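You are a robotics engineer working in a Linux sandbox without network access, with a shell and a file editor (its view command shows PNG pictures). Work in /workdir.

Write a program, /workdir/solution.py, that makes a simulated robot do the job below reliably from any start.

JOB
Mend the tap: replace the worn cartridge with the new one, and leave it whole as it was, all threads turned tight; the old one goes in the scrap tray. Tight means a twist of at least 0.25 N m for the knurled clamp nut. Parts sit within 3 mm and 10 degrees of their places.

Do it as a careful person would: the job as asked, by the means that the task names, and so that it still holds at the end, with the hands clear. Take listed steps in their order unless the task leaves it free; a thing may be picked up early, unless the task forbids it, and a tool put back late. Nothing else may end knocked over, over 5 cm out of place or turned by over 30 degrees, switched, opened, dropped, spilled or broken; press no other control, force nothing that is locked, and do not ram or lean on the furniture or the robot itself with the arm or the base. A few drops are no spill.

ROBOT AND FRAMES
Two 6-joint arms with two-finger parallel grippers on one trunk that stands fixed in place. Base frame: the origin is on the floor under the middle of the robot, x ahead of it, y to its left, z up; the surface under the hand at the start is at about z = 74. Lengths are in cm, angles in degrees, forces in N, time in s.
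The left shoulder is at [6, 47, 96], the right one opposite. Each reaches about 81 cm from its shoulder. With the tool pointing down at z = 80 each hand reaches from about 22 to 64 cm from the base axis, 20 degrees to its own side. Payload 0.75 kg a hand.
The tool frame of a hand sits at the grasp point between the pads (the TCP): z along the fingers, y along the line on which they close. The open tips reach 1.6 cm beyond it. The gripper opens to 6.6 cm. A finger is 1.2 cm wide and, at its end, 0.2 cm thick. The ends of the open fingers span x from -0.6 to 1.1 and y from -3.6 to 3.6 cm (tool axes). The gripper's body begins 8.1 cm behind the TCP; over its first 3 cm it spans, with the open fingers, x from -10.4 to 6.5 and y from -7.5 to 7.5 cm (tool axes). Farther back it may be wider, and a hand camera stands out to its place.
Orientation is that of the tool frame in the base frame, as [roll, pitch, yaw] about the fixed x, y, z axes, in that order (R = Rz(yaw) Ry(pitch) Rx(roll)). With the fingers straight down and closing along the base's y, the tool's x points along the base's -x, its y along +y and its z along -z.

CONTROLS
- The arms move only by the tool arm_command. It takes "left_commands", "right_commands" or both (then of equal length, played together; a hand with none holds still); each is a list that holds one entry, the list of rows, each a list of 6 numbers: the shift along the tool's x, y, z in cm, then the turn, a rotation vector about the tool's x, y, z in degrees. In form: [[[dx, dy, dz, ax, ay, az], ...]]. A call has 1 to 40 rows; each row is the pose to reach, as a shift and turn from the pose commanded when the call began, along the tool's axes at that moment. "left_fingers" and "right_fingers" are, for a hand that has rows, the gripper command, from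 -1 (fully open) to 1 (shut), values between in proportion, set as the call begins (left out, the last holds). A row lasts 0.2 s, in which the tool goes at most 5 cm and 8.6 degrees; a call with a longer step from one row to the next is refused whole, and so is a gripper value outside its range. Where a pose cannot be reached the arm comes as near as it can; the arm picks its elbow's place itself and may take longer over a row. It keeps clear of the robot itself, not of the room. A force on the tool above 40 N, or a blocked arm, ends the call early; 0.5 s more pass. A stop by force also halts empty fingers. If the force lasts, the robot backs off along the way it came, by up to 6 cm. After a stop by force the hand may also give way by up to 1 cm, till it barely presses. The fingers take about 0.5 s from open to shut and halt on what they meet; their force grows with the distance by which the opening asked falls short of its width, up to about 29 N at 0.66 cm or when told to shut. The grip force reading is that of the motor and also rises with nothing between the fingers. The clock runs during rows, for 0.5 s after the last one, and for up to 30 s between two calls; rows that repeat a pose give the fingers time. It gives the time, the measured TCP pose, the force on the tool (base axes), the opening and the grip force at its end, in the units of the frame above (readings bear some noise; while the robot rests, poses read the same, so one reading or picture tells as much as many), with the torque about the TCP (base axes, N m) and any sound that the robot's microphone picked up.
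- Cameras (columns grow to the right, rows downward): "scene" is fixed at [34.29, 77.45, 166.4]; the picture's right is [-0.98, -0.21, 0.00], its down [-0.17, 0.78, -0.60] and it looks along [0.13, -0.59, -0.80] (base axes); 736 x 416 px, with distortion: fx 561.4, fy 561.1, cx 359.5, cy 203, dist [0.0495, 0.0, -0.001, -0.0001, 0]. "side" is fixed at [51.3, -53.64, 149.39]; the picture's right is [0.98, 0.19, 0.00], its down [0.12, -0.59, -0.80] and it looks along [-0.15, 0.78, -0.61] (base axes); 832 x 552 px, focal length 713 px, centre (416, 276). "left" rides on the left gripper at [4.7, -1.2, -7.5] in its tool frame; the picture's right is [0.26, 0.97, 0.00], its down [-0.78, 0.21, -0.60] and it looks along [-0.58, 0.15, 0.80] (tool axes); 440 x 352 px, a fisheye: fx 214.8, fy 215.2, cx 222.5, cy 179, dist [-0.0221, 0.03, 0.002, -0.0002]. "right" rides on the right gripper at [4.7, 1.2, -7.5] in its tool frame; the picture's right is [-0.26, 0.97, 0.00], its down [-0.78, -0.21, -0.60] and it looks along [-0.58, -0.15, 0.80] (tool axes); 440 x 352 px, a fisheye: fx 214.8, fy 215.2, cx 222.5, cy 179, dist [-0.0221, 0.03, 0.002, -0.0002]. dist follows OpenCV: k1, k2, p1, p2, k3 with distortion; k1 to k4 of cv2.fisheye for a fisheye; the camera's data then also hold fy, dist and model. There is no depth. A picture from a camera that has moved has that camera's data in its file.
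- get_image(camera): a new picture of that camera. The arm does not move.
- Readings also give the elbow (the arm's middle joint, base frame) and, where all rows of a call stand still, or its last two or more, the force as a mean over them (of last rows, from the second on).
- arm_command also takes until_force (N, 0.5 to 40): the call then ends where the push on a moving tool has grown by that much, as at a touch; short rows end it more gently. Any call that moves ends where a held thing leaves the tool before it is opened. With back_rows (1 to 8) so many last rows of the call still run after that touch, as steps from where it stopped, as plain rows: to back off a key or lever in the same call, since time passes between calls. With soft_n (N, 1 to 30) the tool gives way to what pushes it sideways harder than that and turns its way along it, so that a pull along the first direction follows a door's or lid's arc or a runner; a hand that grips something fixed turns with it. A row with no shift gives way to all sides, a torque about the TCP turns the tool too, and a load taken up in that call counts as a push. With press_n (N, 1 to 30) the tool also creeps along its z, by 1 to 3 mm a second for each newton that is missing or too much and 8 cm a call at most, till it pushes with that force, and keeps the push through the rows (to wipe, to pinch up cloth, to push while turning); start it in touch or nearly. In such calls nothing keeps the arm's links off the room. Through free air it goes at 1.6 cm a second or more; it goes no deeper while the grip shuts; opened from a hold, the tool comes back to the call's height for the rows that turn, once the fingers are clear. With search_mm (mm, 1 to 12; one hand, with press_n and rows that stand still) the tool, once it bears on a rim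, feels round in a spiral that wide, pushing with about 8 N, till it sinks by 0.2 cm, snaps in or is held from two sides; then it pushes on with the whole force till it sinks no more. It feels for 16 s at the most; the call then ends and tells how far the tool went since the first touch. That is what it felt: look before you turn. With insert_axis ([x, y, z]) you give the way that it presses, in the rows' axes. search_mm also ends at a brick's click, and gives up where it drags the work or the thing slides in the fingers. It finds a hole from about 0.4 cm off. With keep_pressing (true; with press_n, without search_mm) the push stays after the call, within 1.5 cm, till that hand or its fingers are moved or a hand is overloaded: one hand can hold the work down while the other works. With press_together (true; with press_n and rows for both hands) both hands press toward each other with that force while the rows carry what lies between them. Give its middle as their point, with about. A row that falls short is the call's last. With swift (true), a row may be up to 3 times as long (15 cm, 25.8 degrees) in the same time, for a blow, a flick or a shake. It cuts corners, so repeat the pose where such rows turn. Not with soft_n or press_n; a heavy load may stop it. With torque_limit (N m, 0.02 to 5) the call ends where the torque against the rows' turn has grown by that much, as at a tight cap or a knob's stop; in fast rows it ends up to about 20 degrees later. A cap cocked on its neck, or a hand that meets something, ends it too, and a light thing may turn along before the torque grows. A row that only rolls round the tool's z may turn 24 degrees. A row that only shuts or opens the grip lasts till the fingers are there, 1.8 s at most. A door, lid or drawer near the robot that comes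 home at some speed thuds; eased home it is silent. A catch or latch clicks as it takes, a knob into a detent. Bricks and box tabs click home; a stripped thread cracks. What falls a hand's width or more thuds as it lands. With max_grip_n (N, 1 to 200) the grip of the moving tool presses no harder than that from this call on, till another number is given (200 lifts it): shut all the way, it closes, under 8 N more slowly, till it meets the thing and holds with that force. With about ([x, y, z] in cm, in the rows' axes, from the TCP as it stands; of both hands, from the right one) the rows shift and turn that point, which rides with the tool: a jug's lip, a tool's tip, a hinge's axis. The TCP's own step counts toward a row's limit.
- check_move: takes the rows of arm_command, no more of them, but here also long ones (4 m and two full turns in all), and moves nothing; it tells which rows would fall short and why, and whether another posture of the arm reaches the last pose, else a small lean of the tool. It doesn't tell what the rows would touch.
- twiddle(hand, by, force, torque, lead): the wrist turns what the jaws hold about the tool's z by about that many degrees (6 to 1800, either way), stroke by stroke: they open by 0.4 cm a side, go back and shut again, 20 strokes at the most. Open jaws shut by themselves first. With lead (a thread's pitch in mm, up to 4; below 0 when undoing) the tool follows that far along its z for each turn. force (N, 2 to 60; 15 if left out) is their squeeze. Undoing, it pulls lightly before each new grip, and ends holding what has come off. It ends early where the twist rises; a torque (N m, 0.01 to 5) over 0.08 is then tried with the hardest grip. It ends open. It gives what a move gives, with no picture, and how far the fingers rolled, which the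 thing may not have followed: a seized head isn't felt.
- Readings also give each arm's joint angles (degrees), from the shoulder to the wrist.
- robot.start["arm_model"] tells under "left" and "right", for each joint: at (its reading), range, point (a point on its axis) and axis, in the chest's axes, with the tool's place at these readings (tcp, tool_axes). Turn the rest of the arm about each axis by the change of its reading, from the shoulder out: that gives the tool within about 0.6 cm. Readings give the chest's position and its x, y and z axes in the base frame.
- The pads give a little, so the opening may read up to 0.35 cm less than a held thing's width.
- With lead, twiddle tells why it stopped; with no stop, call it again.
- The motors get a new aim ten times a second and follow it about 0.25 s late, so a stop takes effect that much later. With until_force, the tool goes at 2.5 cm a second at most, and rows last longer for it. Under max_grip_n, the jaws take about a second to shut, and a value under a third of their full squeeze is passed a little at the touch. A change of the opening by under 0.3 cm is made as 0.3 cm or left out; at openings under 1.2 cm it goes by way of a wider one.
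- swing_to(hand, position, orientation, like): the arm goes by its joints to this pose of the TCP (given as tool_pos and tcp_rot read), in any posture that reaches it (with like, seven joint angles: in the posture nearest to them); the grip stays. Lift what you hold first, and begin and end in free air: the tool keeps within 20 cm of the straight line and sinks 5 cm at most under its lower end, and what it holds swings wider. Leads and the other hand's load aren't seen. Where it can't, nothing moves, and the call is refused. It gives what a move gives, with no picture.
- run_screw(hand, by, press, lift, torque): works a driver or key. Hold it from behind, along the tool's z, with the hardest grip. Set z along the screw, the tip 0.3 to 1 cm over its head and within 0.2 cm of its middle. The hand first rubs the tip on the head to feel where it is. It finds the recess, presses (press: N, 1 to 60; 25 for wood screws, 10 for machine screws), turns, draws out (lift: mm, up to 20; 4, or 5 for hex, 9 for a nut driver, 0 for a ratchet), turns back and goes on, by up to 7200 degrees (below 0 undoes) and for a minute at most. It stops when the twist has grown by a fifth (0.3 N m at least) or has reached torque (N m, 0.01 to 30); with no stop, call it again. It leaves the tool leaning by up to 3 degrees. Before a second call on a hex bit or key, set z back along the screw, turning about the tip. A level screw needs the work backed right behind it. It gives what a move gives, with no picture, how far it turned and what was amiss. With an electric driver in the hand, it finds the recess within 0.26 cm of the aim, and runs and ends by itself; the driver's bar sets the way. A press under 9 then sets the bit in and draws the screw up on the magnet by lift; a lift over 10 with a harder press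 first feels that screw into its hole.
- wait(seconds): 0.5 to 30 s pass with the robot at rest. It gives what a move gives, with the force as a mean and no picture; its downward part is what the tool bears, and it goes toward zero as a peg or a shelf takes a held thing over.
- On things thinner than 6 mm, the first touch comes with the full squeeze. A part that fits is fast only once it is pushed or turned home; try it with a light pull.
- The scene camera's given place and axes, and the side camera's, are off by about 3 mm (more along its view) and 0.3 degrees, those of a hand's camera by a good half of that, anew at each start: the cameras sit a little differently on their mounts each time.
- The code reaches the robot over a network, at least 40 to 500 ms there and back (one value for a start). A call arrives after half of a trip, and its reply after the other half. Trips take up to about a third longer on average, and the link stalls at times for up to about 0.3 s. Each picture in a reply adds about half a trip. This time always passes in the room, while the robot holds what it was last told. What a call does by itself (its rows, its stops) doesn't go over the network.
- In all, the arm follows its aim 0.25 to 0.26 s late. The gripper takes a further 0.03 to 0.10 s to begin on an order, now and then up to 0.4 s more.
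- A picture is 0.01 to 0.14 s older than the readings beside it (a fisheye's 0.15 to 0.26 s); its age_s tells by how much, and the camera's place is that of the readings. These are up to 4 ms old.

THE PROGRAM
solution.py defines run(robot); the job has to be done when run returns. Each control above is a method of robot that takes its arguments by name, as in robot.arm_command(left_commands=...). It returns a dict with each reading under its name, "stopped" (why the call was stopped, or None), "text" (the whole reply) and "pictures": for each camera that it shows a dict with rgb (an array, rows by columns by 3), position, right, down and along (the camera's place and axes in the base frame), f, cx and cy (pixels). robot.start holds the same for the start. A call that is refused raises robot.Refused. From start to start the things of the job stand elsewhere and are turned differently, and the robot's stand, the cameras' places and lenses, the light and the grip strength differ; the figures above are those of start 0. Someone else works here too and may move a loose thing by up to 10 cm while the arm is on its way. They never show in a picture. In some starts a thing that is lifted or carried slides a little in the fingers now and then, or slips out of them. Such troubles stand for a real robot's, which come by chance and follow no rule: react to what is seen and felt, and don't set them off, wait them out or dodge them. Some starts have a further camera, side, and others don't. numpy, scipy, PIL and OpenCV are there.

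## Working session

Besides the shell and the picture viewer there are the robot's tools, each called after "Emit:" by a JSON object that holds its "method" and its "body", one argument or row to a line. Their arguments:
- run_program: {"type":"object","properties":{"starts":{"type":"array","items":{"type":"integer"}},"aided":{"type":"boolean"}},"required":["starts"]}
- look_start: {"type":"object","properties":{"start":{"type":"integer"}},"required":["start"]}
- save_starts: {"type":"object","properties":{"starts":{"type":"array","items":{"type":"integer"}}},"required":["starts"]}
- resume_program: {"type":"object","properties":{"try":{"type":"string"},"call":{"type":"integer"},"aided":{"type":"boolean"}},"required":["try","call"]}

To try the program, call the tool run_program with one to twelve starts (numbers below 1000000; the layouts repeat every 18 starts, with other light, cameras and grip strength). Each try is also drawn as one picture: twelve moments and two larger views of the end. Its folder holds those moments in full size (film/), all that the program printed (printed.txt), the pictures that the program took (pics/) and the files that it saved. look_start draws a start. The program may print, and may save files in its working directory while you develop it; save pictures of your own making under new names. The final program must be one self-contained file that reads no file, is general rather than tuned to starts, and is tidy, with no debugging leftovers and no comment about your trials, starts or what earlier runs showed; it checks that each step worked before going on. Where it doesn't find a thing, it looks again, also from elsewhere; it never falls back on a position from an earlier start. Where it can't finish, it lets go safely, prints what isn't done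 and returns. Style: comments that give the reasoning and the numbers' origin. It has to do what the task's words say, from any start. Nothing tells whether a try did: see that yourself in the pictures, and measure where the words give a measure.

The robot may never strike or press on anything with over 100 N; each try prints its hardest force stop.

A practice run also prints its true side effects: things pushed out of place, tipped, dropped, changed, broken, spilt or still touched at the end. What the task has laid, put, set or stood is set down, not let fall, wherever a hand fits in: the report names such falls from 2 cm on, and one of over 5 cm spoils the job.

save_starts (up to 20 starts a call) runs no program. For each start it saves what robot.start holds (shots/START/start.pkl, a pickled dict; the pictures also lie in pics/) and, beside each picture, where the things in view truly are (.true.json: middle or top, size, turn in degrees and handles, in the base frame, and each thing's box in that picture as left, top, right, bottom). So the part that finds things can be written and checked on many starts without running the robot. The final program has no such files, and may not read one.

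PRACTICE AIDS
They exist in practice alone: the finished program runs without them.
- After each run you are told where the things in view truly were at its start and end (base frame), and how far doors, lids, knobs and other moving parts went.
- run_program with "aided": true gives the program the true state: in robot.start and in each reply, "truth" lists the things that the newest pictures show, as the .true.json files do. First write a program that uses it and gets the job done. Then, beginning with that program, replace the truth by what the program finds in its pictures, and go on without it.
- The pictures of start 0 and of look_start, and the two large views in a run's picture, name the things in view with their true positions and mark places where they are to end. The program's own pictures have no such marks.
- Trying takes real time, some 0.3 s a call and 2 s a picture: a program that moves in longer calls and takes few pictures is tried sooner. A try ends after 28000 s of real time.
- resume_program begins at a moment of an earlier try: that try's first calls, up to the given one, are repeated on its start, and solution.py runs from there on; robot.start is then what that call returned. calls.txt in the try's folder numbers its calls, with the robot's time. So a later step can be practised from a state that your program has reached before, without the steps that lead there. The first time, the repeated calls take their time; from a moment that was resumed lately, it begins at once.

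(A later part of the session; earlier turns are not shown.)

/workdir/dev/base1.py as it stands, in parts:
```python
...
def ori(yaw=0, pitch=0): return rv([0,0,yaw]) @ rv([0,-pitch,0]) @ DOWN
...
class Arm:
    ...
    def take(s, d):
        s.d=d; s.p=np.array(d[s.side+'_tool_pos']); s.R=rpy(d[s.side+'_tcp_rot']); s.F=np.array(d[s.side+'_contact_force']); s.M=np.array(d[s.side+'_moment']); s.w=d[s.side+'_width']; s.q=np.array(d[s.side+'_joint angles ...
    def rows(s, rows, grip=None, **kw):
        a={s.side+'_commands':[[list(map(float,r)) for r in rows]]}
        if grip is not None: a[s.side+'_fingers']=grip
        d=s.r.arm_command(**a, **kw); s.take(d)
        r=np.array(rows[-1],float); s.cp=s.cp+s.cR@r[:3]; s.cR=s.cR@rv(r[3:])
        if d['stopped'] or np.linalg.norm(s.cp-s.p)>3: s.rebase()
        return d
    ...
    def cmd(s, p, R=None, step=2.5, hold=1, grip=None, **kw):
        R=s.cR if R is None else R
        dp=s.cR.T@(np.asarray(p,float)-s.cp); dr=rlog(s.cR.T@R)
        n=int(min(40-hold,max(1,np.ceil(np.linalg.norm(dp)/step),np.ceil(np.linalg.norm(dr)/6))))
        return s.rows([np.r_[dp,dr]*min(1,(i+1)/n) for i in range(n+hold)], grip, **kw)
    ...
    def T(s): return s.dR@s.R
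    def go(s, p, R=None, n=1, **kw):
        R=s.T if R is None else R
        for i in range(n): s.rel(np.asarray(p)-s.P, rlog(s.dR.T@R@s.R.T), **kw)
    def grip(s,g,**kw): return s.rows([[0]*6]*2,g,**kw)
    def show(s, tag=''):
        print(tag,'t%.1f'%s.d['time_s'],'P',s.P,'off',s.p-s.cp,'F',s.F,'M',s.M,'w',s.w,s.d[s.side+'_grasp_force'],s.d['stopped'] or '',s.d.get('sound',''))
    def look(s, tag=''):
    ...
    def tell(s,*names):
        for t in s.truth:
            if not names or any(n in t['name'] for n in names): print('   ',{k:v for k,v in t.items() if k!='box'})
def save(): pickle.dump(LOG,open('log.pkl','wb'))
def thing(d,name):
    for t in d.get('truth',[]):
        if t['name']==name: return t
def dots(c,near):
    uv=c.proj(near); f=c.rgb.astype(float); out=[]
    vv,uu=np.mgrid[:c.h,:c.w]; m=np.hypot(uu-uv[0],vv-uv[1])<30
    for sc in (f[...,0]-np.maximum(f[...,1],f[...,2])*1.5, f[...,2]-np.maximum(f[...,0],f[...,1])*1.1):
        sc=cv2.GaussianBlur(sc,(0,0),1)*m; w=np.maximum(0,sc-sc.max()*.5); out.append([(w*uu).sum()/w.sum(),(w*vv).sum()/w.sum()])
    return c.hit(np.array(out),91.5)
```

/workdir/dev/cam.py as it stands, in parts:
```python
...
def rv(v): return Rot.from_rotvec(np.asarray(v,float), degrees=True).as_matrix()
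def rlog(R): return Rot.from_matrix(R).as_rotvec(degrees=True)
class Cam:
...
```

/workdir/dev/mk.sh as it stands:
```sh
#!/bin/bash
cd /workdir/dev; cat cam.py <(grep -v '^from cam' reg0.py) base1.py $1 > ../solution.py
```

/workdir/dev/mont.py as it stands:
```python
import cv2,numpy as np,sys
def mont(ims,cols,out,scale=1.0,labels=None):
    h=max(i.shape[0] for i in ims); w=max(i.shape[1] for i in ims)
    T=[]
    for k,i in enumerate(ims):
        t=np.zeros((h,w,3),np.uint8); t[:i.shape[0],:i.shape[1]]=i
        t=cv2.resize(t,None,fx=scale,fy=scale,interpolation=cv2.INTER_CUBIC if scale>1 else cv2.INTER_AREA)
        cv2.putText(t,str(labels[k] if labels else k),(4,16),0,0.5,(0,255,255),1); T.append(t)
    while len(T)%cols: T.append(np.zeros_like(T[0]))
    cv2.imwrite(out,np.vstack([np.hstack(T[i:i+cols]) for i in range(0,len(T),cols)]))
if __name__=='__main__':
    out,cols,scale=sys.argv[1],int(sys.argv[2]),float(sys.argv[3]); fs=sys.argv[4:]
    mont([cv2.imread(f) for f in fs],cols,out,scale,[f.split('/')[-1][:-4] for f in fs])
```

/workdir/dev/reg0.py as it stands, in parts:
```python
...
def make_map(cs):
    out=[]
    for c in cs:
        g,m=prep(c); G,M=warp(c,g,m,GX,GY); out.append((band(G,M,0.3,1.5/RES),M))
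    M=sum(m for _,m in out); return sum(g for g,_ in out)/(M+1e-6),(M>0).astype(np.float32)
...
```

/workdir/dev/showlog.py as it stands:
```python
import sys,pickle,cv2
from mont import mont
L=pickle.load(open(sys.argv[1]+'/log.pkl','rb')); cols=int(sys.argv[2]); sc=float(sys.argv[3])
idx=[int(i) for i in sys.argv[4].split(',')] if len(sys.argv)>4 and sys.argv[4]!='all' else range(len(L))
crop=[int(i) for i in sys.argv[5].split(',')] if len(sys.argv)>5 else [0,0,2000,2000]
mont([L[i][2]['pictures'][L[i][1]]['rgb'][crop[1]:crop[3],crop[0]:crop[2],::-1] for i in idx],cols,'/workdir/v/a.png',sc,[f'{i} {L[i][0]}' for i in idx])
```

Emit:
{"method": "resume_program", "body": {
  "try": "003_start0",
  "call": 31,
  "aided": true
}}

```text
start 0: the program ran to its end; ended at 161 s after 19 calls; force stops 0; side effects: mixer nut is still touched; picture: runs/004_start0/film.png
truly, at the start (base frame, cm): new cartridge middle [35.6, -4.1, 77.6], turned 40.0 degrees; chrome shroud middle [49.0, 25.0, 87.0], turned -90.0 degrees; tap lever middle [52.6, 25.0, 90.2], turned -90.0 degrees; mixer scrap top [37.2, 12.4, 74.4], turned -74.0 degrees; scrap tray middle [37.2, 12.4, 75.2], turned -74.0 degrees
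truly, at the end (base frame, cm): new cartridge middle [35.6, -4.1, 77.6], turned 40.0 degrees; knurled clamp nut middle [49.0, 25.0, 86.9], turned -139.0 degrees; chrome shroud middle [48.3, 46.2, 75.9], turned -91.0 degrees; tap lever middle [51.9, 46.1, 79.0], turned -92.0 degrees; worn cartridge middle [48.9, 25.0, 86.9], turned -90.0 degrees; mixer scrap top [37.2, 12.4, 74.4], turned -74.0 degrees; scrap tray middle [37.2, 12.4, 75.2], turned -74.0 degrees; leaflet middle [80.3, 29.8, 87.3], turned -99.0 degrees
] [ 2.64 -0.9   0.71]
    {'name': 'knurled clamp nut', 'centre': [49.0, 25.0, 86.9], 'size': [4.9, 4.9, 2.6], 'yaw': -139.0, 'tilt': 0, 'foot_top_z': [85.6, 88.2]}
tw t147.7 P [48.92 23.87 87.  ] off [0. 0. 0.] F [ 0.7 -2.3  0. ] M [ 0.13 -0.25  0.03] w 5.22 28.7 the jaws are shut, and hold nothing 
['fingers rolled: 0.0', 'strokes: 0', 'stopped: the jaws are shut, and hold nothing'] [ 26.6  32.1   0.   80.5   2.4  67.4 -16.6]
look tw ncc 0.81 [-0.26 -0.66  0.24] [ 2.65 -0.91  0.71]
    {'name': 'knurled clamp nut', 'centre': [49.0, 25.0, 86.9], 'size': [4.9, 4.9, 2.6], 'yaw': -139.0, 'tilt': 0, 'foot_top_z': [85.6, 88.2]}
tw t150.9 P [48.92 23.87 87.01] off [0. 0. 0.] F [ 0.4 -1.8 -0.3] M [ 0.15 -0.24  0.06] w 5.22 28.9 the jaws are shut, and hold nothing 
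['fingers rolled: 0.0', 'strokes: 0', 'stopped: the jaws are shut, and hold nothing'] [ 26.6  32.1   0.   80.5   2.4  67.4 -16.6]
look tw ncc 0.81 [-0.25 -0.66  0.24] [ 2.65 -0.9   0.72]
    {'name': 'knurled clamp nut', 'centre': [49.0, 25.0, 86.9], 'size': [4.9, 4.9, 2.6], 'yaw': -139.0, 'tilt': 0, 'foot_top_z': [85.6, 88.2]}
tw t154.1 P [48.93 23.87 87.01] off [0. 0. 0.] F [ 1.4 -1.2 -1.1] M [ 0.16 -0.24  0.06] w 5.22 29.1 the jaws are shut, and hold nothing 
['fingers rolled: 0.0', 'strokes: 0', 'stopped: the jaws are shut, and hold nothing'] [ 26.6  32.1   0.   80.5   2.4  67.5 -16.6]
look tw ncc 0.82 [-0.25 -0.66  0.23] [ 2.64 -0.91  0.71]
    {'name': 'knurled clamp nut', 'centre': [49.0, 25.0, 86.9], 'size': [4.9, 4.9, 2.6], 'yaw': -139.0, 'tilt': 0, 'foot_top_z': [85.6, 88.2]}
tw t157.4 P [48.93 23.87 87.  ] off [0. 0. 0.] F [ 2.2 -2.7 -0.8] M [ 0.12 -0.24  0.08] w 5.22 29.5 the jaws are shut, and hold nothing 
['fingers rolled: 0.0', 'strokes: 0', 'stopped: the jaws are shut, and hold nothing'] [ 26.6  32.1   0.   80.5   2.4  67.5 -16.6]
look tw ncc 0.82 [-0.25 -0.66  0.24] [ 2.64 -0.9   0.72]
    {'name': 'knurled clamp nut', 'centre': [49.0, 25.0, 86.9], 'size': [4.9, 4.9, 2.6], 'yaw': -139.0, 'tilt': 0, 'foot_top_z': [85.6, 88.2]}
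tw t160.6 P [48.93 23.87 87.01] off [0. 0. 0.] F [ 0.8 -1.5 -0.4] M [ 0.17 -0.22  0.02] w 5.22 28.9 the jaws are shut, and hold nothing 
['fingers rolled: 0.0', 'strokes: 0', 'stopped: the jaws are shut, and hold nothing'] [ 26.6  32.1   0.   80.5   2.4  67.5 -16.6]
look tw ncc 0.82 [-0.25 -0.65  0.23] [ 2.65 -0.9   0.71]
    {'name': 'knurled clamp nut', 'centre': [49.0, 25.0, 86.9], 'size': [4.9, 4.9, 2.6], 'yaw': -139.0, 'tilt': 0, 'foot_top_z': [85.6, 88.2]}
```

```bash
cd /workdir; head -16 runs/004_start0/printed.txt | cut -c1-250; cat runs/004_start0/calls.txt | tail -20 | head -8;  python3 dev/showlog.py runs/004_start0 4 1.0 0,1,2,3
```

```text
look pre ncc 0.73 [-0.44 -0.61  0.2 ] [ 2.69 -0.94  0.61]
 t48.8 P [48.54 24.3  87.74] off [-0.09 -0.09 -0.25] F [-0.2 -0.2  1.8] M [ 0.06  0.13 -0.01] w 6.6 0.0  
tw t96.1 P [48.99 24.54 87.89] off [0. 0. 0.] F [-3.9  2.  -1.1] M [-0.1  -0.06  0.  ] w 6.55 0.0  
['fingers rolled: -180.0', 'strokes: 4'] [25.7 31.7  0.  79.3  2.7 69.7 25.2]
look tw ncc 0.76 [-0.44 -0.57  0.2 ] [ 2.73 -0.99  0.67]
    {'name': 'knurled clamp nut', 'centre': [49.0, 25.0, 86.8], 'size': [4.9, 4.9, 2.6], 'yaw': 90.0, 'tilt': 0, 'foot_top_z': [85.5, 88.1]}
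tw t141.2 P [48.74 23.96 86.97] off [0. 0. 0.] F [ 2.7 -2.7 -0.1] M [ 0.1  -0.08  0.  ] w 5.25 23.6 the grip shut on nothing 
['fingers rolled: -130.0', 'strokes: 2', 'stopped: the grip shut on nothing'] [ 26.6  32.1   0.   80.6   2.4  67.4 -16.6]
look tw ncc 0.82 [-0.25 -0.67  0.24] [ 2.64 -0.89  0.72]
    {'name': 'knurled clamp nut', 'centre': [49.0, 25.0, 86.9], 'size': [4.9, 4.9, 2.6], 'yaw': -139.0, 'tilt': 0, 'foot_top_z': [85.6, 88.2]}
tw t144.4 P [48.93 23.86 87.01] off [0. 0. 0.] F [ 1.  -2.  -0.6] M [ 0.14 -0.24  0.03] w 5.22 29.2 the jaws are shut, and hold nothing 
['fingers rolled: 0.0', 'strokes: 0', 'stopped: the jaws are shut, and hold nothing'] [ 26.6  32.1   0.   80.5   2.4  67.4 -16.6]
look tw ncc 0.82 [-0.26 -0.66  0.23] [ 2.64 -0.9   0.71]
    {'name': 'knurled clamp nut', 'centre': [49.0, 25.0, 86.9], 'size': [4.9, 4.9, 2.6], 'yaw': -139.0, 'tilt': 0, 'foot_top_z': [85.6, 88.2]}
tw t147.7 P [48.92 23.87 87.  ] off [0. 0. 0.] F [ 0.7 -2.3  0. ] M [ 0.13 -0.25  0.03] w 5.22 28.7 the jaws are shut, and hold nothing 
['fingers rolled: 0.0', 'strokes: 0', 'stopped: the jaws are shut, and hold nothing'] [ 26.6  32.1   0.   80.5   2.4  67.4 -16.6]
31 45.9 s arm_command
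32 47.5 s arm_command
33 48.8 s arm_command
34 49.2 s get_image
35 96.1 s twiddle
36 96.5 s get_image
37 141.2 s twiddle
38 141.6 s get_image
```

View /workdir/v/a.png

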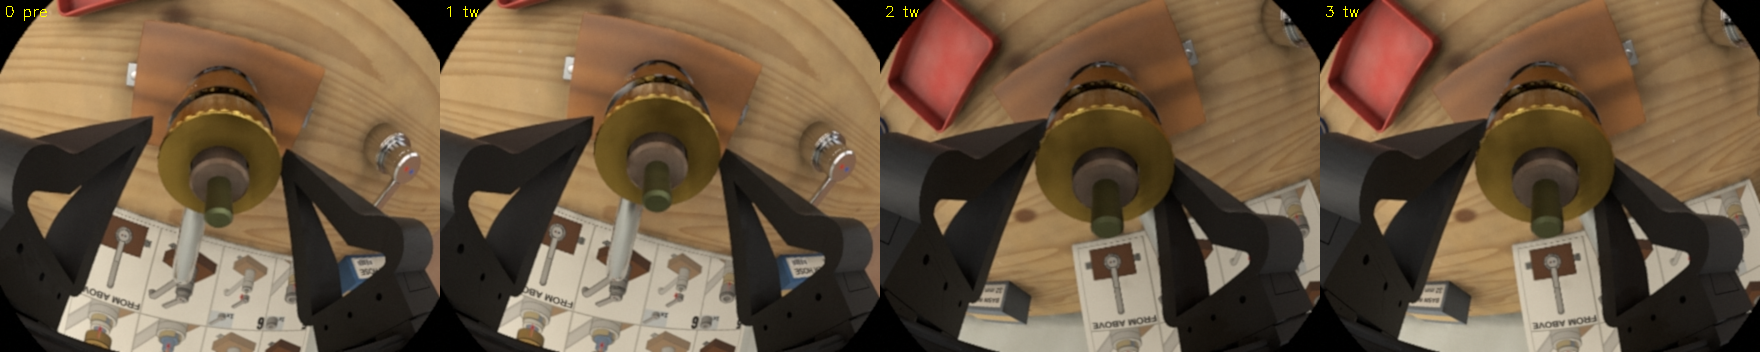

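```bash
cd /workdir/dev; cat > e4.py <<'EOF'
def run(robot):
  try:
    mp=make_map([Cam(robot.start['pictures']['scene'])])
    L=Arm(robot,'left',mp,robot.start)
    tap=np.array(thing(robot.start,'chrome shroud')['centre']); tap[2]=0
    L.go(tap+[0,0,100],ori()); L.look()
    L.go(tap+[0,0,96],ori()); c=L.look(); D=dots(c,tap+[0,0,91.5]); tap[:2]=D.mean(0)[:2]
    for y in (0,50,100,50,0,-50,-100,-150,-75,0):
        L.go(tap+[0,0,96],ori(y)); L.look(('yaw',y))
    for g in (-.5,0,.5,1,-1):
        L.grip(g); L.show(); L.look(('g',g,L.w))
    rng=np.random.default_rng(0); H=[]
    c0,R0=L.cp.copy(),L.cR.copy()
    for i in range(90):
        s=[.1,.3,.8][i//30]
        L.cmd(c0+rng.normal(size=3)*s,rv(rng.normal(size=3)*s*1.2)@R0,hold=1+2*(i%2))
        H.append((L.cp.copy(),L.cR.copy(),L.p,L.R,L.q,L.F,L.M))
    pickle.dump(H,open('hyst.pkl','wb'))
    for i in range(3):
        L.take(robot.wait(seconds=1)); L.show()
  finally: save()
EOF
./mk.sh e4.py
```

```text
(no output)
```

Emit:
{"method": "run_program", "body": {
  "starts": [1,4,15],
  "aided": true
}}

```text
start 1: the program ran to its end; ended at 156 s after 127 calls; force stops 0; side effects: none; picture: runs/005_start1/film.png
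truly, at the start (base frame, cm): new cartridge middle [45.5, 9.1, 77.6], turned -112.0 degrees; chrome shroud middle [54.0, 20.0, 87.0], turned -90.0 degrees; tap lever middle [57.6, 20.0, 90.2], turned -90.0 degrees; mixer scrap top [46.9, -8.2, 74.4], turned -70.0 degrees; scrap tray middle [46.9, -8.2, 75.2], turned -70.0 degrees
truly, at the end (base frame, cm): new cartridge middle [45.5, 9.1, 77.6], turned -112.0 degrees; chrome shroud middle [54.0, 20.0, 87.0], turned -90.0 degrees; tap lever middle [57.6, 20.0, 90.2], turned -90.0 degrees; mixer scrap top [46.9, -8.2, 74.4], turned -70.0 degrees; leaflet middle [84.1, 24.0, 87.3], turned -85.0 degrees; scrap tray middle [46.9, -8.2, 75.2], turned -70.0 degrees
look  ncc 0.92 [0.57 0.95 0.47] [-0.61  1.25 -2.09]
look  ncc 0.91 [0.66 0.86 0.42] [-0.64  1.36 -1.79]
look ('yaw', 0) ncc 0.91 [0.61 0.84 0.43] [-0.59  1.23 -1.83]
look ('yaw', 50) ncc 0.91 [0.53 0.89 0.44] [-0.48  1.26 -1.75]
look ('yaw', 100) ncc 0.92 [0.48 0.81 0.46] [-0.42  1.33 -1.72]
look ('yaw', 50) ncc 0.92 [0.6  0.85 0.49] [-0.58  1.18 -1.75]
look ('yaw', 0) ncc 0.91 [0.61 0.86 0.47] [-0.65  1.24 -1.87]
look ('yaw', -50) ncc 0.92 [0.69 0.77 0.49] [-0.7   1.5  -1.74]
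look ('yaw', -100) ncc 0.92 [0.67 0.68 0.43] [-0.66  1.58 -1.71]
look ('yaw', -150) ncc 0.92 [0.61 0.71 0.41] [-0.57  1.64 -1.78]
look ('yaw', -75) ncc 0.92 [0.68 0.72 0.47] [-0.6   1.6  -1.68]
look ('yaw', 0) ncc 0.91 [0.6  0.84 0.45] [-0.6   1.27 -1.82]
 t36.4 P [54.8  20.6  96.49] off [ 0.04 -0.07  0.13] F [ 2.5 -0.9  1.6] M [0.01 0.12 0.02] w 5.0 0.1  
look ('g', -0.5, 5.0) ncc 0.92 [0.62 0.85 0.45] [-0.62  1.3  -1.84]
 t37.9 P [54.83 20.57 96.46] off [ 0.05 -0.11  0.1 ] F [ 1.4 -0.7  1.2] M [ 0.01  0.06 -0.02] w 3.3 0.0  
look ('g', 0, 3.3) ncc 0.92 [0.63 0.81 0.44] [-0.62  1.32 -1.84]
 t39.5 P [54.82 20.55 96.42] off [ 0.03 -0.09  0.07] F [-8.3  5.1 -3.2] M [-0.11 -0.07 -0.03] w 1.7 0.0  
look ('g', 0.5, 1.7) ncc 0.92 [0.63 0.82 0.43] [-0.62  1.31 -1.84]
 t41.1 P [54.81 20.57 96.39] off [ 0.02 -0.08  0.05] F [-6.9  4.7 -2.3] M [-0.12 -0.05 -0.01] w 0.0 25.7  
look ('g', 1, 0.0) ncc 0.92 [0.63 0.87 0.44] [-0.62  1.31 -1.84]
 t42.9 P [54.82 20.57 96.24] off [ 0.03 -0.13 -0.11] F [-4.6  2.4 -1.5] M [ 0.01 -0.16  0.02] w 6.6 0.1  
look ('g', -1, 6.6) ncc 0.91 [0.62 0.85 0.45] [-0.59  1.26 -1.83]
 t153.0 P [55.53 20.52 94.93] off [ 0.1   0.01 -0.17] F [-7.4  4.  -2. ] M [0.02 0.13 0.03] w 6.6 0.2  
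 t154.6 P [55.55 20.51 94.93] off [ 0.12 -0.   -0.17] F [-5.3  3.9 -0.4] M [0.   0.1  0.02] w 6.6 0.0  
 t156.1 P [55.56 20.51 94.93] off [ 0.13 -0.   -0.17] F [-5.3  4.3 -0.7] M [ 0.01  0.1  -0.01] w 6.6 0.1

start 4: the program ran to its end; ended at 155 s after 127 calls; force stops 0; side effects: none; picture: runs/005_start4/film.png
truly, at the start (base frame, cm): new cartridge middle [39.7, -3.1, 77.6], turned 104.0 degrees; chrome shroud middle [49.0, 15.0, 87.0], turned -90.0 degrees; tap lever middle [52.6, 15.0, 90.2], turned -90.0 degrees; mixer scrap top [52.0, -6.2, 74.4], turned 140.0 degrees; scrap tray middle [52.0, -6.2, 75.2], turned 140.0 degrees
truly, at the end (base frame, cm): new cartridge middle [39.7, -3.1, 77.6], turned 104.0 degrees; chrome shroud middle [49.0, 15.0, 87.0], turned -90.0 degrees; tap lever middle [52.6, 15.0, 90.2], turned -90.0 degrees; mixer scrap top [52.0, -6.2, 74.4], turned 140.0 degrees; scrap tray middle [52.0, -6.2, 75.2], turned 140.0 degrees; leaflet middle [85.2, 15.9, 87.3], turned -91.0 degrees
look  ncc 0.85 [-0.89 -0.56  0.29] [-3.27 -1.06  0.32]
look  ncc 0.84 [-0.87 -0.56  0.18] [-3.29 -1.12  0.38]
look ('yaw', 0) ncc 0.86 [-0.87 -0.62  0.17] [-3.28 -1.12  0.48]
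look ('yaw', 50) ncc 0.86 [-0.85 -0.58  0.13] [-3.22 -1.13  0.53]
look ('yaw', 100) ncc 0.90 [-0.83 -0.64  0.18] [-3.2  -1.18  0.5 ]
look ('yaw', 50) ncc 0.86 [-0.84 -0.63  0.19] [-3.24 -1.17  0.56]
look ('yaw', 0) ncc 0.86 [-0.85 -0.59  0.21] [-3.3  -1.13  0.49]
look ('yaw', -50) ncc 0.94 [-0.83 -0.6   0.25] [-3.22 -1.02  0.56]
look ('yaw', -100) ncc 0.87 [-0.75 -0.61  0.22] [-3.11 -0.99  0.6 ]
look ('yaw', -150) ncc 0.88 [-0.73 -0.66  0.19] [-3.06 -1.08  0.55]
look ('yaw', -75) ncc 0.94 [-0.83 -0.57  0.17] [-3.17 -0.9   0.49]
look ('yaw', 0) ncc 0.85 [-0.89 -0.6   0.21] [-3.27 -1.06  0.38]
 t36.5 P [48.51 14.68 96.7 ] off [ 0.02 -0.18  0.09] F [ 2.2 -0.9  0.9] M [0.07 0.05 0.01] w 4.99 0.0  
look ('g', -0.5, 4.99) ncc 0.87 [-0.86 -0.59  0.2 ] [-3.29 -1.06  0.36]
 t38.1 P [48.54 14.71 96.68] off [ 0.02 -0.16  0.08] F [ 1.5 -1.1  1.2] M [ 0.13  0.09 -0.01] w 3.3 0.1  
look ('g', 0, 3.3) ncc 0.93 [-0.87 -0.62  0.19] [-3.3  -1.07  0.36]
 t39.6 P [48.53 14.68 96.64] off [ 0.02 -0.16  0.05] F [ 0.9 -2.   1.5] M [ 0.1   0.12 -0.02] w 1.69 0.0  
look ('g', 0.5, 1.69) ncc 0.91 [-0.86 -0.64  0.2 ] [-3.28 -1.05  0.36]
 t41.2 P [48.54 14.67 96.63] off [ 0.02 -0.15  0.03] F [ 1.5 -1.4  2.1] M [0.12 0.07 0.05] w 0.0 25.4  
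look ('g', 1, 0.0) ncc 0.90 [-0.86 -0.62  0.2 ] [-3.29 -1.08  0.35]
 t42.9 P [48.55 14.67 96.6 ] off [ 0.03 -0.17 -0.  ] F [-0.5  1.3 -0.1] M [0.01 0.01 0.  ] w 6.6 0.1  
look ('g', -1, 6.6) ncc 0.85 [-0.87 -0.6   0.2 ] [-3.28 -1.09  0.36]
 t152.3 P [48.97 14.75 95.32] off [-0.19  0.05 -0.02] F [-6.6  4.8 -2.4] M [-0.01  0.03 -0.01] w 6.6 0.0  
 t153.9 P [48.99 14.74 95.32] off [-0.17  0.04 -0.02] F [-5.9  4.8 -1.6] M [-0.04  0.09  0.03] w 6.6 0.1  
 t155.4 P [49.02 14.72 95.29] off [-0.14  0.02 -0.05] F [-7.7  6.4 -2.2] M [-0.08 -0.12  0.  ] w 6.6 0.1

start 15: the program ran to its end; ended at 164 s after 127 calls; force stops 0; side effects: none; picture: runs/005_start15/film.png
truly, at the start (base frame, cm): new cartridge middle [40.1, 6.0, 77.6], turned 96.0 degrees; chrome shroud middle [54.0, 25.0, 87.0], turned -90.0 degrees; tap lever middle [57.6, 25.0, 90.2], turned -90.0 degrees; mixer scrap top [52.1, 4.0, 74.4], turned 174.0 degrees; scrap tray middle [52.1, 4.0, 75.2], turned 174.0 degrees
truly, at the end (base frame, cm): new cartridge middle [40.1, 6.0, 77.6], turned 96.0 degrees; chrome shroud middle [54.0, 25.0, 87.0], turned -90.0 degrees; tap lever middle [57.6, 25.0, 90.2], turned -90.0 degrees; mixer scrap top [52.1, 4.0, 74.4], turned 174.0 degrees; leaflet middle [79.2, 19.1, 87.3], turned -91.0 degrees; scrap tray middle [52.1, 4.0, 75.2], turned 174.0 degrees
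look  ncc 0.69 [1.56 0.38 0.01] [3.9  0.16 0.41]
look  ncc 0.90 [ 0.15  0.29 -0.37] [ 4.5  -2.79 -0.31]
look ('yaw', 0) ncc 0.90 [ 0.18  0.25 -0.4 ] [ 4.63 -2.59  0.19]
look ('yaw', 50) ncc 0.89 [-0.11  0.45 -0.43] [ 4.59 -2.66  0.19]
look ('yaw', 100) ncc 0.91 [-0.31  0.32 -0.41] [ 4.54 -2.67  0.23]
look ('yaw', 50) ncc 0.90 [-0.12  0.43 -0.44] [ 4.59 -2.66  0.29]
look ('yaw', 0) ncc 0.89 [ 0.15  0.26 -0.43] [ 4.62 -2.64  0.16]
look ('yaw', -50) ncc 0.90 [ 0.24  0.17 -0.43] [ 4.48 -2.7   0.17]
look ('yaw', -100) ncc 0.87 [ 0.13 -0.11 -0.49] [ 4.57 -2.61  0.16]
look ('yaw', -150) ncc 0.89 [-0.06 -0.27 -0.51] [ 4.67 -2.43  0.13]
look ('yaw', -75) ncc 0.90 [ 0.25  0.   -0.37] [ 4.52 -2.66  0.32]
look ('yaw', 0) ncc 0.90 [ 0.18  0.23 -0.38] [ 4.62 -2.63  0.2 ]
 t38.1 P [54.02 25.52 96.42] off [0.14 0.04 0.16] F [ 0.1 -0.3  0.9] M [-0.05 -0.04  0.01] w 5.0 0.0  
look ('g', -0.5, 5.0) ncc 0.91 [ 0.17  0.28 -0.38] [ 4.6  -2.65  0.18]
 t39.8 P [53.98 25.57 96.14] off [ 0.11  0.04 -0.12] F [ 1.2 -0.6  1.5] M [ 0.04  0.07 -0.02] w 3.3 0.0  
look ('g', 0, 3.3) ncc 0.91 [ 0.18  0.28 -0.38] [ 4.6  -2.59  0.14]
 t41.9 P [53.98 25.56 96.12] off [ 0.1   0.03 -0.14] F [0.  0.1 0.7] M [ 0.02  0.03 -0.03] w 1.7 0.1  
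look ('g', 0.5, 1.7) ncc 0.91 [ 0.16  0.26 -0.39] [ 4.59 -2.63  0.13]
 t43.6 P [53.95 25.54 96.1 ] off [ 0.09  0.03 -0.15] F [-1.7  0.8 -1. ] M [-0.02 -0.09  0.  ] w 0.0 25.9  
look ('g', 1, 0.0) ncc 0.92 [ 0.14  0.28 -0.38] [ 4.59 -2.67  0.13]
 t45.5 P [53.93 25.55 96.11] off [ 0.09  0.02 -0.15] F [-1.1  1.  -0.8] M [-0.02 -0.08  0.02] w 6.55 0.0  
look ('g', -1, 6.55) ncc 0.90 [ 0.15  0.24 -0.38] [ 4.61 -2.64  0.13]
 t160.4 P [54.36 25.31 95.01] off [-0.14 -0.02  0.01] F [-7.2  3.1 -1.5] M [-0.06  0.03  0.03] w 6.55 0.0  
 t162.0 P [54.38 25.3  95.01] off [-0.12 -0.03  0.01] F [-6.5  2.8 -1.5] M [-0.04  0.01  0.01] w 6.55 0.0  
 t163.7 P [54.39 25.3  95.02] off [-0.11 -0.03  0.02] F [-4.9  2.6 -1. ] M [-0.02  0.01  0.01] w 6.55 0.1
```

```bash
cd /workdir; ls runs; cat runs/*_start1/printed.txt | cut -c1-150
```

```text
002_start0
003_start0
004_start0
005_start1
005_start15
005_start4
look  ncc 0.92 [0.57 0.95 0.47] [-0.61  1.25 -2.09]
look  ncc 0.91 [0.66 0.86 0.42] [-0.64  1.36 -1.79]
look ('yaw', 0) ncc 0.91 [0.61 0.84 0.43] [-0.59  1.23 -1.83]
look ('yaw', 50) ncc 0.91 [0.53 0.89 0.44] [-0.48  1.26 -1.75]
look ('yaw', 100) ncc 0.92 [0.48 0.81 0.46] [-0.42  1.33 -1.72]
look ('yaw', 50) ncc 0.92 [0.6  0.85 0.49] [-0.58  1.18 -1.75]
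look ('yaw', 0) ncc 0.91 [0.61 0.86 0.47] [-0.65  1.24 -1.87]
look ('yaw', -50) ncc 0.92 [0.69 0.77 0.49] [-0.7   1.5  -1.74]
look ('yaw', -100) ncc 0.92 [0.67 0.68 0.43] [-0.66  1.58 -1.71]
look ('yaw', -150) ncc 0.92 [0.61 0.71 0.41] [-0.57  1.64 -1.78]
look ('yaw', -75) ncc 0.92 [0.68 0.72 0.47] [-0.6   1.6  -1.68]
look ('yaw', 0) ncc 0.91 [0.6  0.84 0.45] [-0.6   1.27 -1.82]
 t36.4 P [54.8  20.6  96.49] off [ 0.04 -0.07  0.13] F [ 2.5 -0.9  1.6] M [0.01 0.12 0.02] w 5.0 0.1  
look ('g', -0.5, 5.0) ncc 0.92 [0.62 0.85 0.45] [-0.62  1.3  -1.84]
 t37.9 P [54.83 20.57 96.46] off [ 0.05 -0.11  0.1 ] F [ 1.4 -0.7  1.2] M [ 0.01  0.06 -0.02] w 3.3 0.0  
look ('g', 0, 3.3) ncc 0.92 [0.63 0.81 0.44] [-0.62  1.32 -1.84]
 t39.5 P [54.82 20.55 96.42] off [ 0.03 -0.09  0.07] F [-8.3  5.1 -3.2] M [-0.11 -0.07 -0.03] w 1.7 0.0  
look ('g', 0.5, 1.7) ncc 0.92 [0.63 0.82 0.43] [-0.62  1.31 -1.84]
 t41.1 P [54.81 20.57 96.39] off [ 0.02 -0.08  0.05] F [-6.9  4.7 -2.3] M [-0.12 -0.05 -0.01] w 0.0 25.7  
look ('g', 1, 0.0) ncc 0.92 [0.63 0.87 0.44] [-0.62  1.31 -1.84]
 t42.9 P [54.82 20.57 96.24] off [ 0.03 -0.13 -0.11] F [-4.6  2.4 -1.5] M [ 0.01 -0.16  0.02] w 6.6 0.1  
look ('g', -1, 6.6) ncc 0.91 [0.62 0.85 0.45] [-0.59  1.26 -1.83]
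 t153.0 P [55.53 20.52 94.93] off [ 0.1   0.01 -0.17] F [-7.4  4.  -2. ] M [0.02 0.13 0.03] w 6.6 0.2  
 t154.6 P [55.55 20.51 94.93] off [ 0.12 -0.   -0.17] F [-5.3  3.9 -0.4] M [0.   0.1  0.02] w 6.6 0.0  
 t156.1 P [55.56 20.51 94.93] off [ 0.13 -0.   -0.17] F [-5.3  4.3 -0.7] M [ 0.01  0.1  -0.01] w 6.6 0.1  
```

```bash
cd /workdir/dev; cat > kin.py <<'EOF'
from cam import *
def fk(m,q):
    R=np.eye(3); t=np.zeros(3); ax=[]; pt=[]
    for j in range(7):
        a=np.array(m['axis'][j]); p=np.array(m['point'][j])+[0,0,96]
        if not a.any(): continue
        ax.append(R@a); pt.append(R@p+t)
        Q=rv(a*(q[j]-m['at'][j])); t=t+R@(p-Q@p); R=R@Q
    p=R@(np.array(m['tcp'])+[0,0,96])+t
    J=np.array([np.r_[np.cross(a,p-o)*np.pi/180,a] for a,o in zip(ax,pt)]).T
    return p,R@np.array(m['tool_axes']).T,J
EOF
cat > t2.py <<'EOF'
from kin import *
for s in (1,4):
    m=pickle.load(open(f'../shots/{s}/start.pkl','rb'))['arm_model']['left']
    H=pickle.load(open(f'../runs/005_start{s}/hyst.pkl','rb'))
    E=[];C=[];Tq=[];O=[]
    for cp,cR,p,R,q,F,M in H:
        _,_,J=fk(m,q); o=np.r_[p-cp,rlog(R@cR.T)]; O.append(o); E.append(np.linalg.solve(J,o)); C.append(q[[0,1,3,4,5,6]]-E[-1]); Tq.append(J.T@np.r_[F/100*180/np.pi,M])
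    E=np.array(E);C=np.array(C);Tq=np.array(Tq);O=np.array(O); D=np.diff(C,axis=0)
    print(s,'FK err',fk(m,q)[0]-p); print(J)
    for a in (0,30,60): print('std',O[a:a+30].std(0),O[a:a+30].mean(0),'joint',E[a:a+30].std(0))
    for j in range(6):
        o=np.argsort(D[:,j]); 
        print(j,'dq ',np.array([D[k,j].mean() for k in np.array_split(o,9)]))
        print('  err',np.array([E[1:][k,j].mean() for k in np.array_split(o,9)]),'sd',np.mean([E[1:][k,j].std() for k in np.array_split(o,9)]).round(2),'K',np.polyfit(E[:,j],Tq[:,j],1), np.corrcoef(E[:,j],Tq[:,j])[0,1].round(2))
EOF
python3 t2.py
```

```text
1 FK err [-0.01 -0.04  0.01]
[[-0.48 -0.02 -0.28 -0.17 -0.3   0.  ]
 [-0.85  0.01  0.16 -0.3   0.17  0.  ]
 [-0.   -0.98 -0.53 -0.02 -0.01  0.  ]
 [ 0.    0.5   0.5  -0.86  0.5  -0.05]
 [ 0.    0.86  0.86  0.5   0.86 -0.03]
 [-1.    0.    0.   -0.05  0.05  1.  ]]
std [0.08 0.09 0.3  0.17 0.27 0.1 ] [-0.02  0.04 -0.6   0.34  0.66  0.12] joint [0.12 0.4  0.57 0.13 0.35 0.15]
std [0.07 0.08 0.62 0.38 0.58 0.15] [ 0.03 -0.08 -0.52  0.34  0.71 -0.01] joint [0.12 0.82 0.63 0.23 0.4  0.19]
std [0.13 0.16 0.68 0.32 0.62 0.25] [-0.01 -0.08 -0.64  0.36  0.77 -0.03] joint [0.17 0.89 0.71 0.16 0.43 0.23]
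0 dq  [-1.34 -0.67 -0.28 -0.15 -0.04  0.14  0.33  0.7   1.47]
  err [ 0.05  0.14  0.14  0.07 -0.01 -0.09 -0.14  0.   -0.02] sd 0.11 K [ 0.22 -0.01] 0.12
1 dq  [-5.46 -2.05 -0.92 -0.3   0.1   0.47  1.17  2.36  5.27]
  err [1.99 2.06 1.49 0.95 0.54 0.63 0.42 0.48 0.16] sd 0.37 K [-0.55  0.87] -0.55
2 dq  [-9.23 -3.78 -1.85 -0.78 -0.19  0.46  1.64  4.06 10.8 ]
  err [-0.46 -0.82 -0.23  0.01 -0.45 -0.9  -0.7  -1.33 -1.25] sd 0.61 K [0.78 0.73] 0.34
3 dq  [-1.69 -0.63 -0.22 -0.09  0.03  0.15  0.39  0.8   1.32]
  err [ 0.28  0.28  0.12  0.07  0.02 -0.06 -0.05 -0.11 -0.1 ] sd 0.1 K [ 0.15 -0.02] 0.28
4 dq  [-5.64 -2.75 -0.99 -0.34  0.11  0.56  1.13  2.39  5.86]
  err [0.78 0.84 0.45 0.62 0.26 0.33 0.42 0.37 0.41] sd 0.41 K [-0.62  0.38] -0.19
5 dq  [-2.19 -0.72 -0.31 -0.12  0.03  0.16  0.38  0.68  2.18]
  err [ 0.18  0.1   0.18  0.06  0.08 -0.03 -0.07 -0.09 -0.23] sd 0.14 K [ 0.03 -0.  ] 0.25
4 FK err [ 0.01  0.   -0.01]
[[-0.55 -0.01 -0.26 -0.21 -0.28 -0.  ]
 [-0.77  0.01  0.2  -0.28  0.21  0.  ]
 [-0.   -0.94 -0.51 -0.02  0.01  0.  ]
 [ 0.    0.6   0.6  -0.8   0.6  -0.01]
 [ 0.    0.8   0.8   0.6   0.8  -0.07]
 [-1.    0.    0.   -0.04  0.06  1.  ]]
std [0.1  0.08 0.19 0.16 0.15 0.13] [ 0.03 -0.11 -0.29  0.08  0.43  0.04] joint [0.11 0.34 0.52 0.12 0.29 0.16]
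std [0.07 0.11 0.52 0.37 0.48 0.19] [ 0.03 -0.1  -0.5   0.17  0.68 -0.02] joint [0.13 0.79 0.57 0.17 0.36 0.21]
std [0.12 0.1  0.69 0.44 0.65 0.26] [-0.01 -0.1  -0.61  0.25  0.73  0.02] joint [0.12 0.84 0.68 0.2  0.34 0.22]
0 dq  [-1.38 -0.56 -0.28 -0.15 -0.03  0.13  0.33  0.66  1.44]
  err [-0.01  0.06  0.13  0.06  0.01 -0.09 -0.15 -0.1   0.02] sd 0.08 K [ 0.3  -0.02] 0.13
1 dq  [-5.18 -2.13 -0.88 -0.24  0.14  0.58  1.06  2.25  5.03]
  err [1.88 1.82 1.4  0.8  0.78 0.56 0.53 0.17 0.11] sd 0.32 K [-0.87  1.06] -0.63
2 dq  [-8.59 -3.71 -1.83 -0.89 -0.19  0.27  1.51  4.37 10.15]
  err [-0.5  -0.27 -0.2  -0.44 -0.78 -0.82 -1.41 -1.18 -0.99] sd 0.43 K [2.   1.67] 0.61
3 dq  [-1.72 -0.58 -0.26 -0.09  0.    0.15  0.35  0.81  1.39]
  err [0.43 0.44 0.34 0.22 0.2  0.1  0.15 0.11 0.11] sd 0.11 K [ 0.25 -0.07] 0.36
4 dq  [-5.24 -2.72 -0.99 -0.33  0.14  0.55  1.11  2.38  5.4 ]
  err [0.6  0.64 0.61 0.62 0.33 0.37 0.17 0.21 0.22] sd 0.28 K [-1.84  0.87] -0.39
5 dq  [-2.18 -0.73 -0.29 -0.13  0.02  0.18  0.36  0.77  2.05]
  err [ 0.24  0.19  0.14  0.07 -0.02 -0.1  -0.13 -0.24 -0.18] sd 0.12 K [ 0.02 -0.  ] 0.2
```

```bash
cd /workdir/dev; cat >> base1.py <<'EOF'
def roll(L,deg,dz=0,step=20,hold=1,**kw):
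    n=int(np.ceil(abs(deg)/step))
    return L.rows([np.array([0,0,-dz,0,0,-deg])*min(1,(i+1)/n) for i in range(n+hold)],**kw)
def extra(d): return [l for l in d['text'].split('\n') if not l.startswith(('left','right','chest','time'))]
def fine(L,p,R,tol=0.05,n=4):
    for i in range(n):
        e=np.asarray(p)-L.P
        if np.hypot(*e[:2])<tol and abs(e[2])<0.2: break
        L.go(p,R)
EOF
cat > e5.py <<'EOF'
def run(robot):
  try:
    d0=pickle.load(open('/workdir/shots/0/start.pkl','rb'))
    mp=make_map([Cam(d0['pictures']['scene'])])
    L=Arm(robot,'left',mp,d0); L.dp=np.array([-.42,-.55,.2]); L.dR=rv([2.7,-1,.7])
    tap=np.array([48.6,24.35,0])
    L.go(tap+[0,0,91],ori()); roll(L,-150); L.look('y')
    L.go(tap+[0,0,89],ori(-150)); fine(L,tap+[0,0,87.9],ori(-150)); L.look('pre'); L.show()
    for i in range(5):
        L.grip(1); L.show('grip')
        for k in range(3):
            roll(L,90,step=12 if i+k==0 else 20); L.show('roll'); L.truth=robot.get_image(camera='left')['truth']; L.tell('nut')
        L.grip(-1); roll(L,-270)
        z=thing({'truth':L.truth},'knurled clamp nut')['centre'][2]
        fine(L,tap+[0,0,z+1.1],ori(-150)); L.show('back')
  finally: save()
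EOF
./mk.sh e5.py
```

```text
(no output)
```

Emit:
{"method": "resume_program", "body": {
  "try": "003_start0",
  "call": 31,
  "aided": true
}}

```text
start 0: the program ran to its end; ended at 156 s after 71 calls; force stops 0; side effects: none; picture: runs/006_start0/film.png
truly, at the start (base frame, cm): new cartridge middle [35.6, -4.1, 77.6], turned 40.0 degrees; chrome shroud middle [49.0, 25.0, 87.0], turned -90.0 degrees; tap lever middle [52.6, 25.0, 90.2], turned -90.0 degrees; mixer scrap top [37.2, 12.4, 74.4], turned -74.0 degrees; scrap tray middle [37.2, 12.4, 75.2], turned -74.0 degrees
truly, at the end (base frame, cm): new cartridge middle [35.6, -4.1, 77.6], turned 40.0 degrees; knurled clamp nut middle [49.0, 25.0, 87.3], turned 163.0 degrees; chrome shroud middle [48.3, 46.2, 75.9], turned -91.0 degrees; tap lever middle [51.9, 46.1, 79.0], turned -92.0 degrees; worn cartridge middle [48.9, 25.0, 86.9], turned -90.0 degrees; mixer scrap top [37.2, 12.4, 74.4], turned -74.0 degrees; scrap tray middle [37.2, 12.4, 75.2], turned -74.0 degrees; leaflet middle [80.3, 29.8, 87.3], turned -99.0 degrees
 w 4.92 29.3  
    {'name': 'knurled clamp nut', 'centre': [49.0, 25.0, 87.1], 'size': [4.9, 4.9, 2.6], 'yaw': -97.0, 'tilt': 0, 'foot_top_z': [85.8, 88.4]}
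roll t104.7 P [48.69 24.13 88.11] off [-0.31 -0.05 -1.44] F [ 2.5 -3.1  0.1] M [ 0.06 -0.48 -0.03] w 4.92 29.3  
    {'name': 'knurled clamp nut', 'centre': [49.0, 25.0, 87.1], 'size': [4.9, 4.9, 2.6], 'yaw': -7.0, 'tilt': 0, 'foot_top_z': [85.8, 88.4]}
back t115.8 P [48.51 24.34 88.25] off [-0.33  0.31 -1.28] F [ 0.7  0.  -1.6] M [-0.13 -0.1   0.02] w 6.6 0.0  
grip t117.7 P [48.49 23.87 88.3 ] off [-0.35 -0.16 -1.23] F [ 3.6 -2.9 -1.3] M [ 0.25 -0.02  0.02] w 4.85 29.1  
roll t119.7 P [48.81 23.81 88.37] off [-0.03 -0.22 -1.16] F [ 9.2 -6.5 -3.5] M [ 0.07 -0.23 -0.11] w 4.85 28.9  
    {'name': 'knurled clamp nut', 'centre': [49.0, 25.0, 87.1], 'size': [4.9, 4.9, 2.6], 'yaw': 76.0, 'tilt': 0, 'foot_top_z': [85.8, 88.4]}
roll t122.5 P [48.89 24.12 88.43] off [ 0.05  0.09 -1.1 ] F [ 7.  -4.1 -1.3] M [ 0.4  -0.13 -0.02] w 4.85 28.7  
    {'name': 'knurled clamp nut', 'centre': [49.0, 25.0, 87.2], 'size': [4.9, 4.9, 2.6], 'yaw': 166.0, 'tilt': 0, 'foot_top_z': [85.9, 88.5]}
roll t125.1 P [48.64 24.19 88.42] off [-0.2   0.16 -1.11] F [ 3.8 -2.4  0.4] M [ 0.21 -0.42 -0.03] w 4.85 28.7  
    {'name': 'knurled clamp nut', 'centre': [49.0, 25.0, 87.2], 'size': [4.9, 4.9, 2.6], 'yaw': -104.0, 'tilt': 0, 'foot_top_z': [85.9, 88.5]}
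back t136.2 P [48.52 24.51 88.35] off [-0.3   0.26 -0.73] F [-3.9  1.8 -0.7] M [ 0.   -0.08  0.  ] w 6.55 0.0  
grip t137.8 P [48.7  23.98 88.38] off [-0.12 -0.27 -0.7 ] F [ 2.4 -1.8 -0.9] M [-0.13 -0.25 -0.02] w 4.85 28.8  
roll t139.9 P [48.73 23.99 88.42] off [-0.09 -0.26 -0.66] F [ 5.8 -3.4  0.9] M [ 0.21 -0.23 -0.07] w 4.85 29.0  
    {'name': 'knurled clamp nut', 'centre': [49.0, 25.0, 87.2], 'size': [4.9, 4.9, 2.6], 'yaw': -17.0, 'tilt': 0, 'foot_top_z': [85.9, 88.5]}
roll t142.5 P [48.73 24.04 88.43] off [-0.09 -0.21 -0.65] F [ 7.6 -5.3  0.3] M [ 0.54  0.19 -0.1 ] w 4.85 28.6  
    {'name': 'knurled clamp nut', 'centre': [49.0, 25.0, 87.3], 'size': [4.9, 4.9, 2.6], 'yaw': 72.0, 'tilt': 0, 'foot_top_z': [86.0, 88.6]}
roll t145.1 P [48.7  24.04 88.46] off [-0.12 -0.21 -0.62] F [ 1.6 -1.7  0. ] M [ 0.09 -0.5  -0.01] w 4.85 29.3  
    {'name': 'knurled clamp nut', 'centre': [49.0, 25.0, 87.3], 'size': [4.9, 4.9, 2.6], 'yaw': 163.0, 'tilt': 0, 'foot_top_z': [86.0, 88.6]}
back t156.2 P [48.34 24.4  88.1 ] off [-0.4   0.5  -1.53] F [ 0.1  0.6 -1.2] M [-0.08 -0.09  0.03] w 6.6 0.0
```

```bash
cd /workdir; sed -e "s/'name': 'knurled clamp nut', //; s/'size': \[[^]]*\], //" runs/006_start0/printed.txt | cut -c1-130 | head -30
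```

```text
look y ncc 0.84 [-0.14 -1.01  0.18] [ 2.87 -0.77  0.86]
look pre ncc 0.88 [-0.17 -1.01  0.17] [ 2.75 -0.71  0.65]
 t55.0 P [48.61 24.37 87.95] off [-0.15  0.16 -0.16] F [0.7 0.2 1.6] M [0.01 0.14 0.  ] w 6.6 0.0  
grip t58.0 P [48.79 24.06 87.91] off [ 0.03 -0.15 -0.2 ] F [ 7.2 -4.   5.1] M [ 0.24  0.26 -0.03] w 4.9 28.6  
roll t60.7 P [48.69 24.09 87.9 ] off [-0.07 -0.12 -0.21] F [ 0.4 -1.4 -0.8] M [ 0.01 -0.37 -0.07] w 4.9 28.5  
    {'centre': [49.0, 25.0, 86.8], 'yaw': 0.0, 'tilt': 0, 'foot_top_z': [85.5, 88.1]}
roll t63.4 P [48.64 23.98 87.91] off [-0.12 -0.23 -0.2 ] F [ 2.2 -1.8 -0.2] M [ 0.37  0.14 -0.02] w 4.88 28.8  
    {'centre': [49.0, 25.0, 86.8], 'yaw': 90.0, 'tilt': 0, 'foot_top_z': [85.5, 88.1]}
roll t66.0 P [48.77 23.95 87.98] off [ 0.01 -0.26 -0.13] F [ 6.5 -2.9  2.1] M [ 0.2  -0.14 -0.03] w 4.88 28.9  
    {'centre': [49.0, 25.0, 86.9], 'yaw': -180.0, 'tilt': 0, 'foot_top_z': [85.6, 88.2]}
back t76.0 P [48.62 24.34 88.03] off [-0.4   0.27 -0.81] F [-0.8  0.3  0.7] M [-0.01  0.12  0.01] w 6.58 0.0  
grip t77.5 P [48.72 24.02 88.06] off [-0.3  -0.05 -0.78] F [ 3.  -3.3 -0.2] M [-0.06  0.08  0.  ] w 4.92 29.2  
roll t79.6 P [48.75 24.01 88.09] off [-0.27 -0.06 -0.75] F [-0.8 -0.8 -0.5] M [ 0.17 -0.37 -0.08] w 4.92 29.1  
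    {'centre': [49.0, 25.0, 86.9], 'yaw': -92.0, 'tilt': 0, 'foot_top_z': [85.6, 88.2]}
roll t82.2 P [48.75 24.03 88.1 ] off [-0.27 -0.04 -0.74] F [ 0.2 -2.5 -0.7] M [ 0.3   0.09 -0.1 ] w 4.92 29.0  
    {'centre': [49.0, 25.0, 86.9], 'yaw': -2.0, 'tilt': 0, 'foot_top_z': [85.6, 88.2]}
roll t84.8 P [48.75 24.01 88.13] off [-0.27 -0.06 -0.71] F [-2.7 -0.7  0.3] M [ 0.13 -0.43  0.  ] w 4.92 28.9  
    {'centre': [49.0, 25.0, 87.0], 'yaw': 88.0, 'tilt': 0, 'foot_top_z': [85.7, 88.3]}
back t95.9 P [48.52 24.47 87.88] off [-0.48  0.29 -1.67] F [ 3.3 -1.8 -2. ] M [ 0.1   0.08 -0.06] w 6.6 0.0  
grip t97.3 P [48.57 23.95 87.94] off [-0.43 -0.23 -1.61] F [ 8.2 -6.9 -4. ] M [-0.05  0.01  0.03] w 4.92 28.1  
roll t99.4 P [48.76 23.88 88.02] off [-0.24 -0.3  -1.53] F [ 7.3 -5.7 -7.3] M [-0.12 -0.28 -0.09] w 4.92 28.9  
    {'centre': [49.0, 25.0, 87.0], 'yaw': 173.0, 'tilt': 0, 'foot_top_z': [85.7, 88.3]}
roll t102.0 P [48.83 24.08 88.09] off [-0.17 -0.1  -1.46] F [10.7 -6.4 -0.5] M [ 0.43  0.08 -0.08] w 4.92 29.3  
    {'centre': [49.0, 25.0, 87.1], 'yaw': -97.0, 'tilt': 0, 'foot_top_z': [85.8, 88.4]}
roll t104.7 P [48.69 24.13 88.11] off [-0.31 -0.05 -1.44] F [ 2.5 -3.1  0.1] M [ 0.06 -0.48 -0.03] w 4.92 29.3  
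    {'centre': [49.0, 25.0, 87.1], 'yaw': -7.0, 'tilt': 0, 'foot_top_z': [85.8, 88.4]}
back t115.8 P [48.51 24.34 88.25] off [-0.33  0.31 -1.28] F [ 0.7  0.  -1.6] M [-0.13 -0.1   0.02] w 6.6 0.0  
grip t117.7 P [48.49 23.87 88.3 ] off [-0.35 -0.16 -1.23] F [ 3.6 -2.9 -1.3] M [ 0.25 -0.02  0.02] w 4.85 29.1  
roll t119.7 P [48.81 23.81 88.37] off [-0.03 -0.22 -1.16] F [ 9.2 -6.5 -3.5] M [ 0.07 -0.23 -0.11] w 4.85 28.9  
    {'centre': [49.0, 25.0, 87.1], 'yaw': 76.0, 'tilt': 0, 'foot_top_z': [85.8, 88.4]}
```

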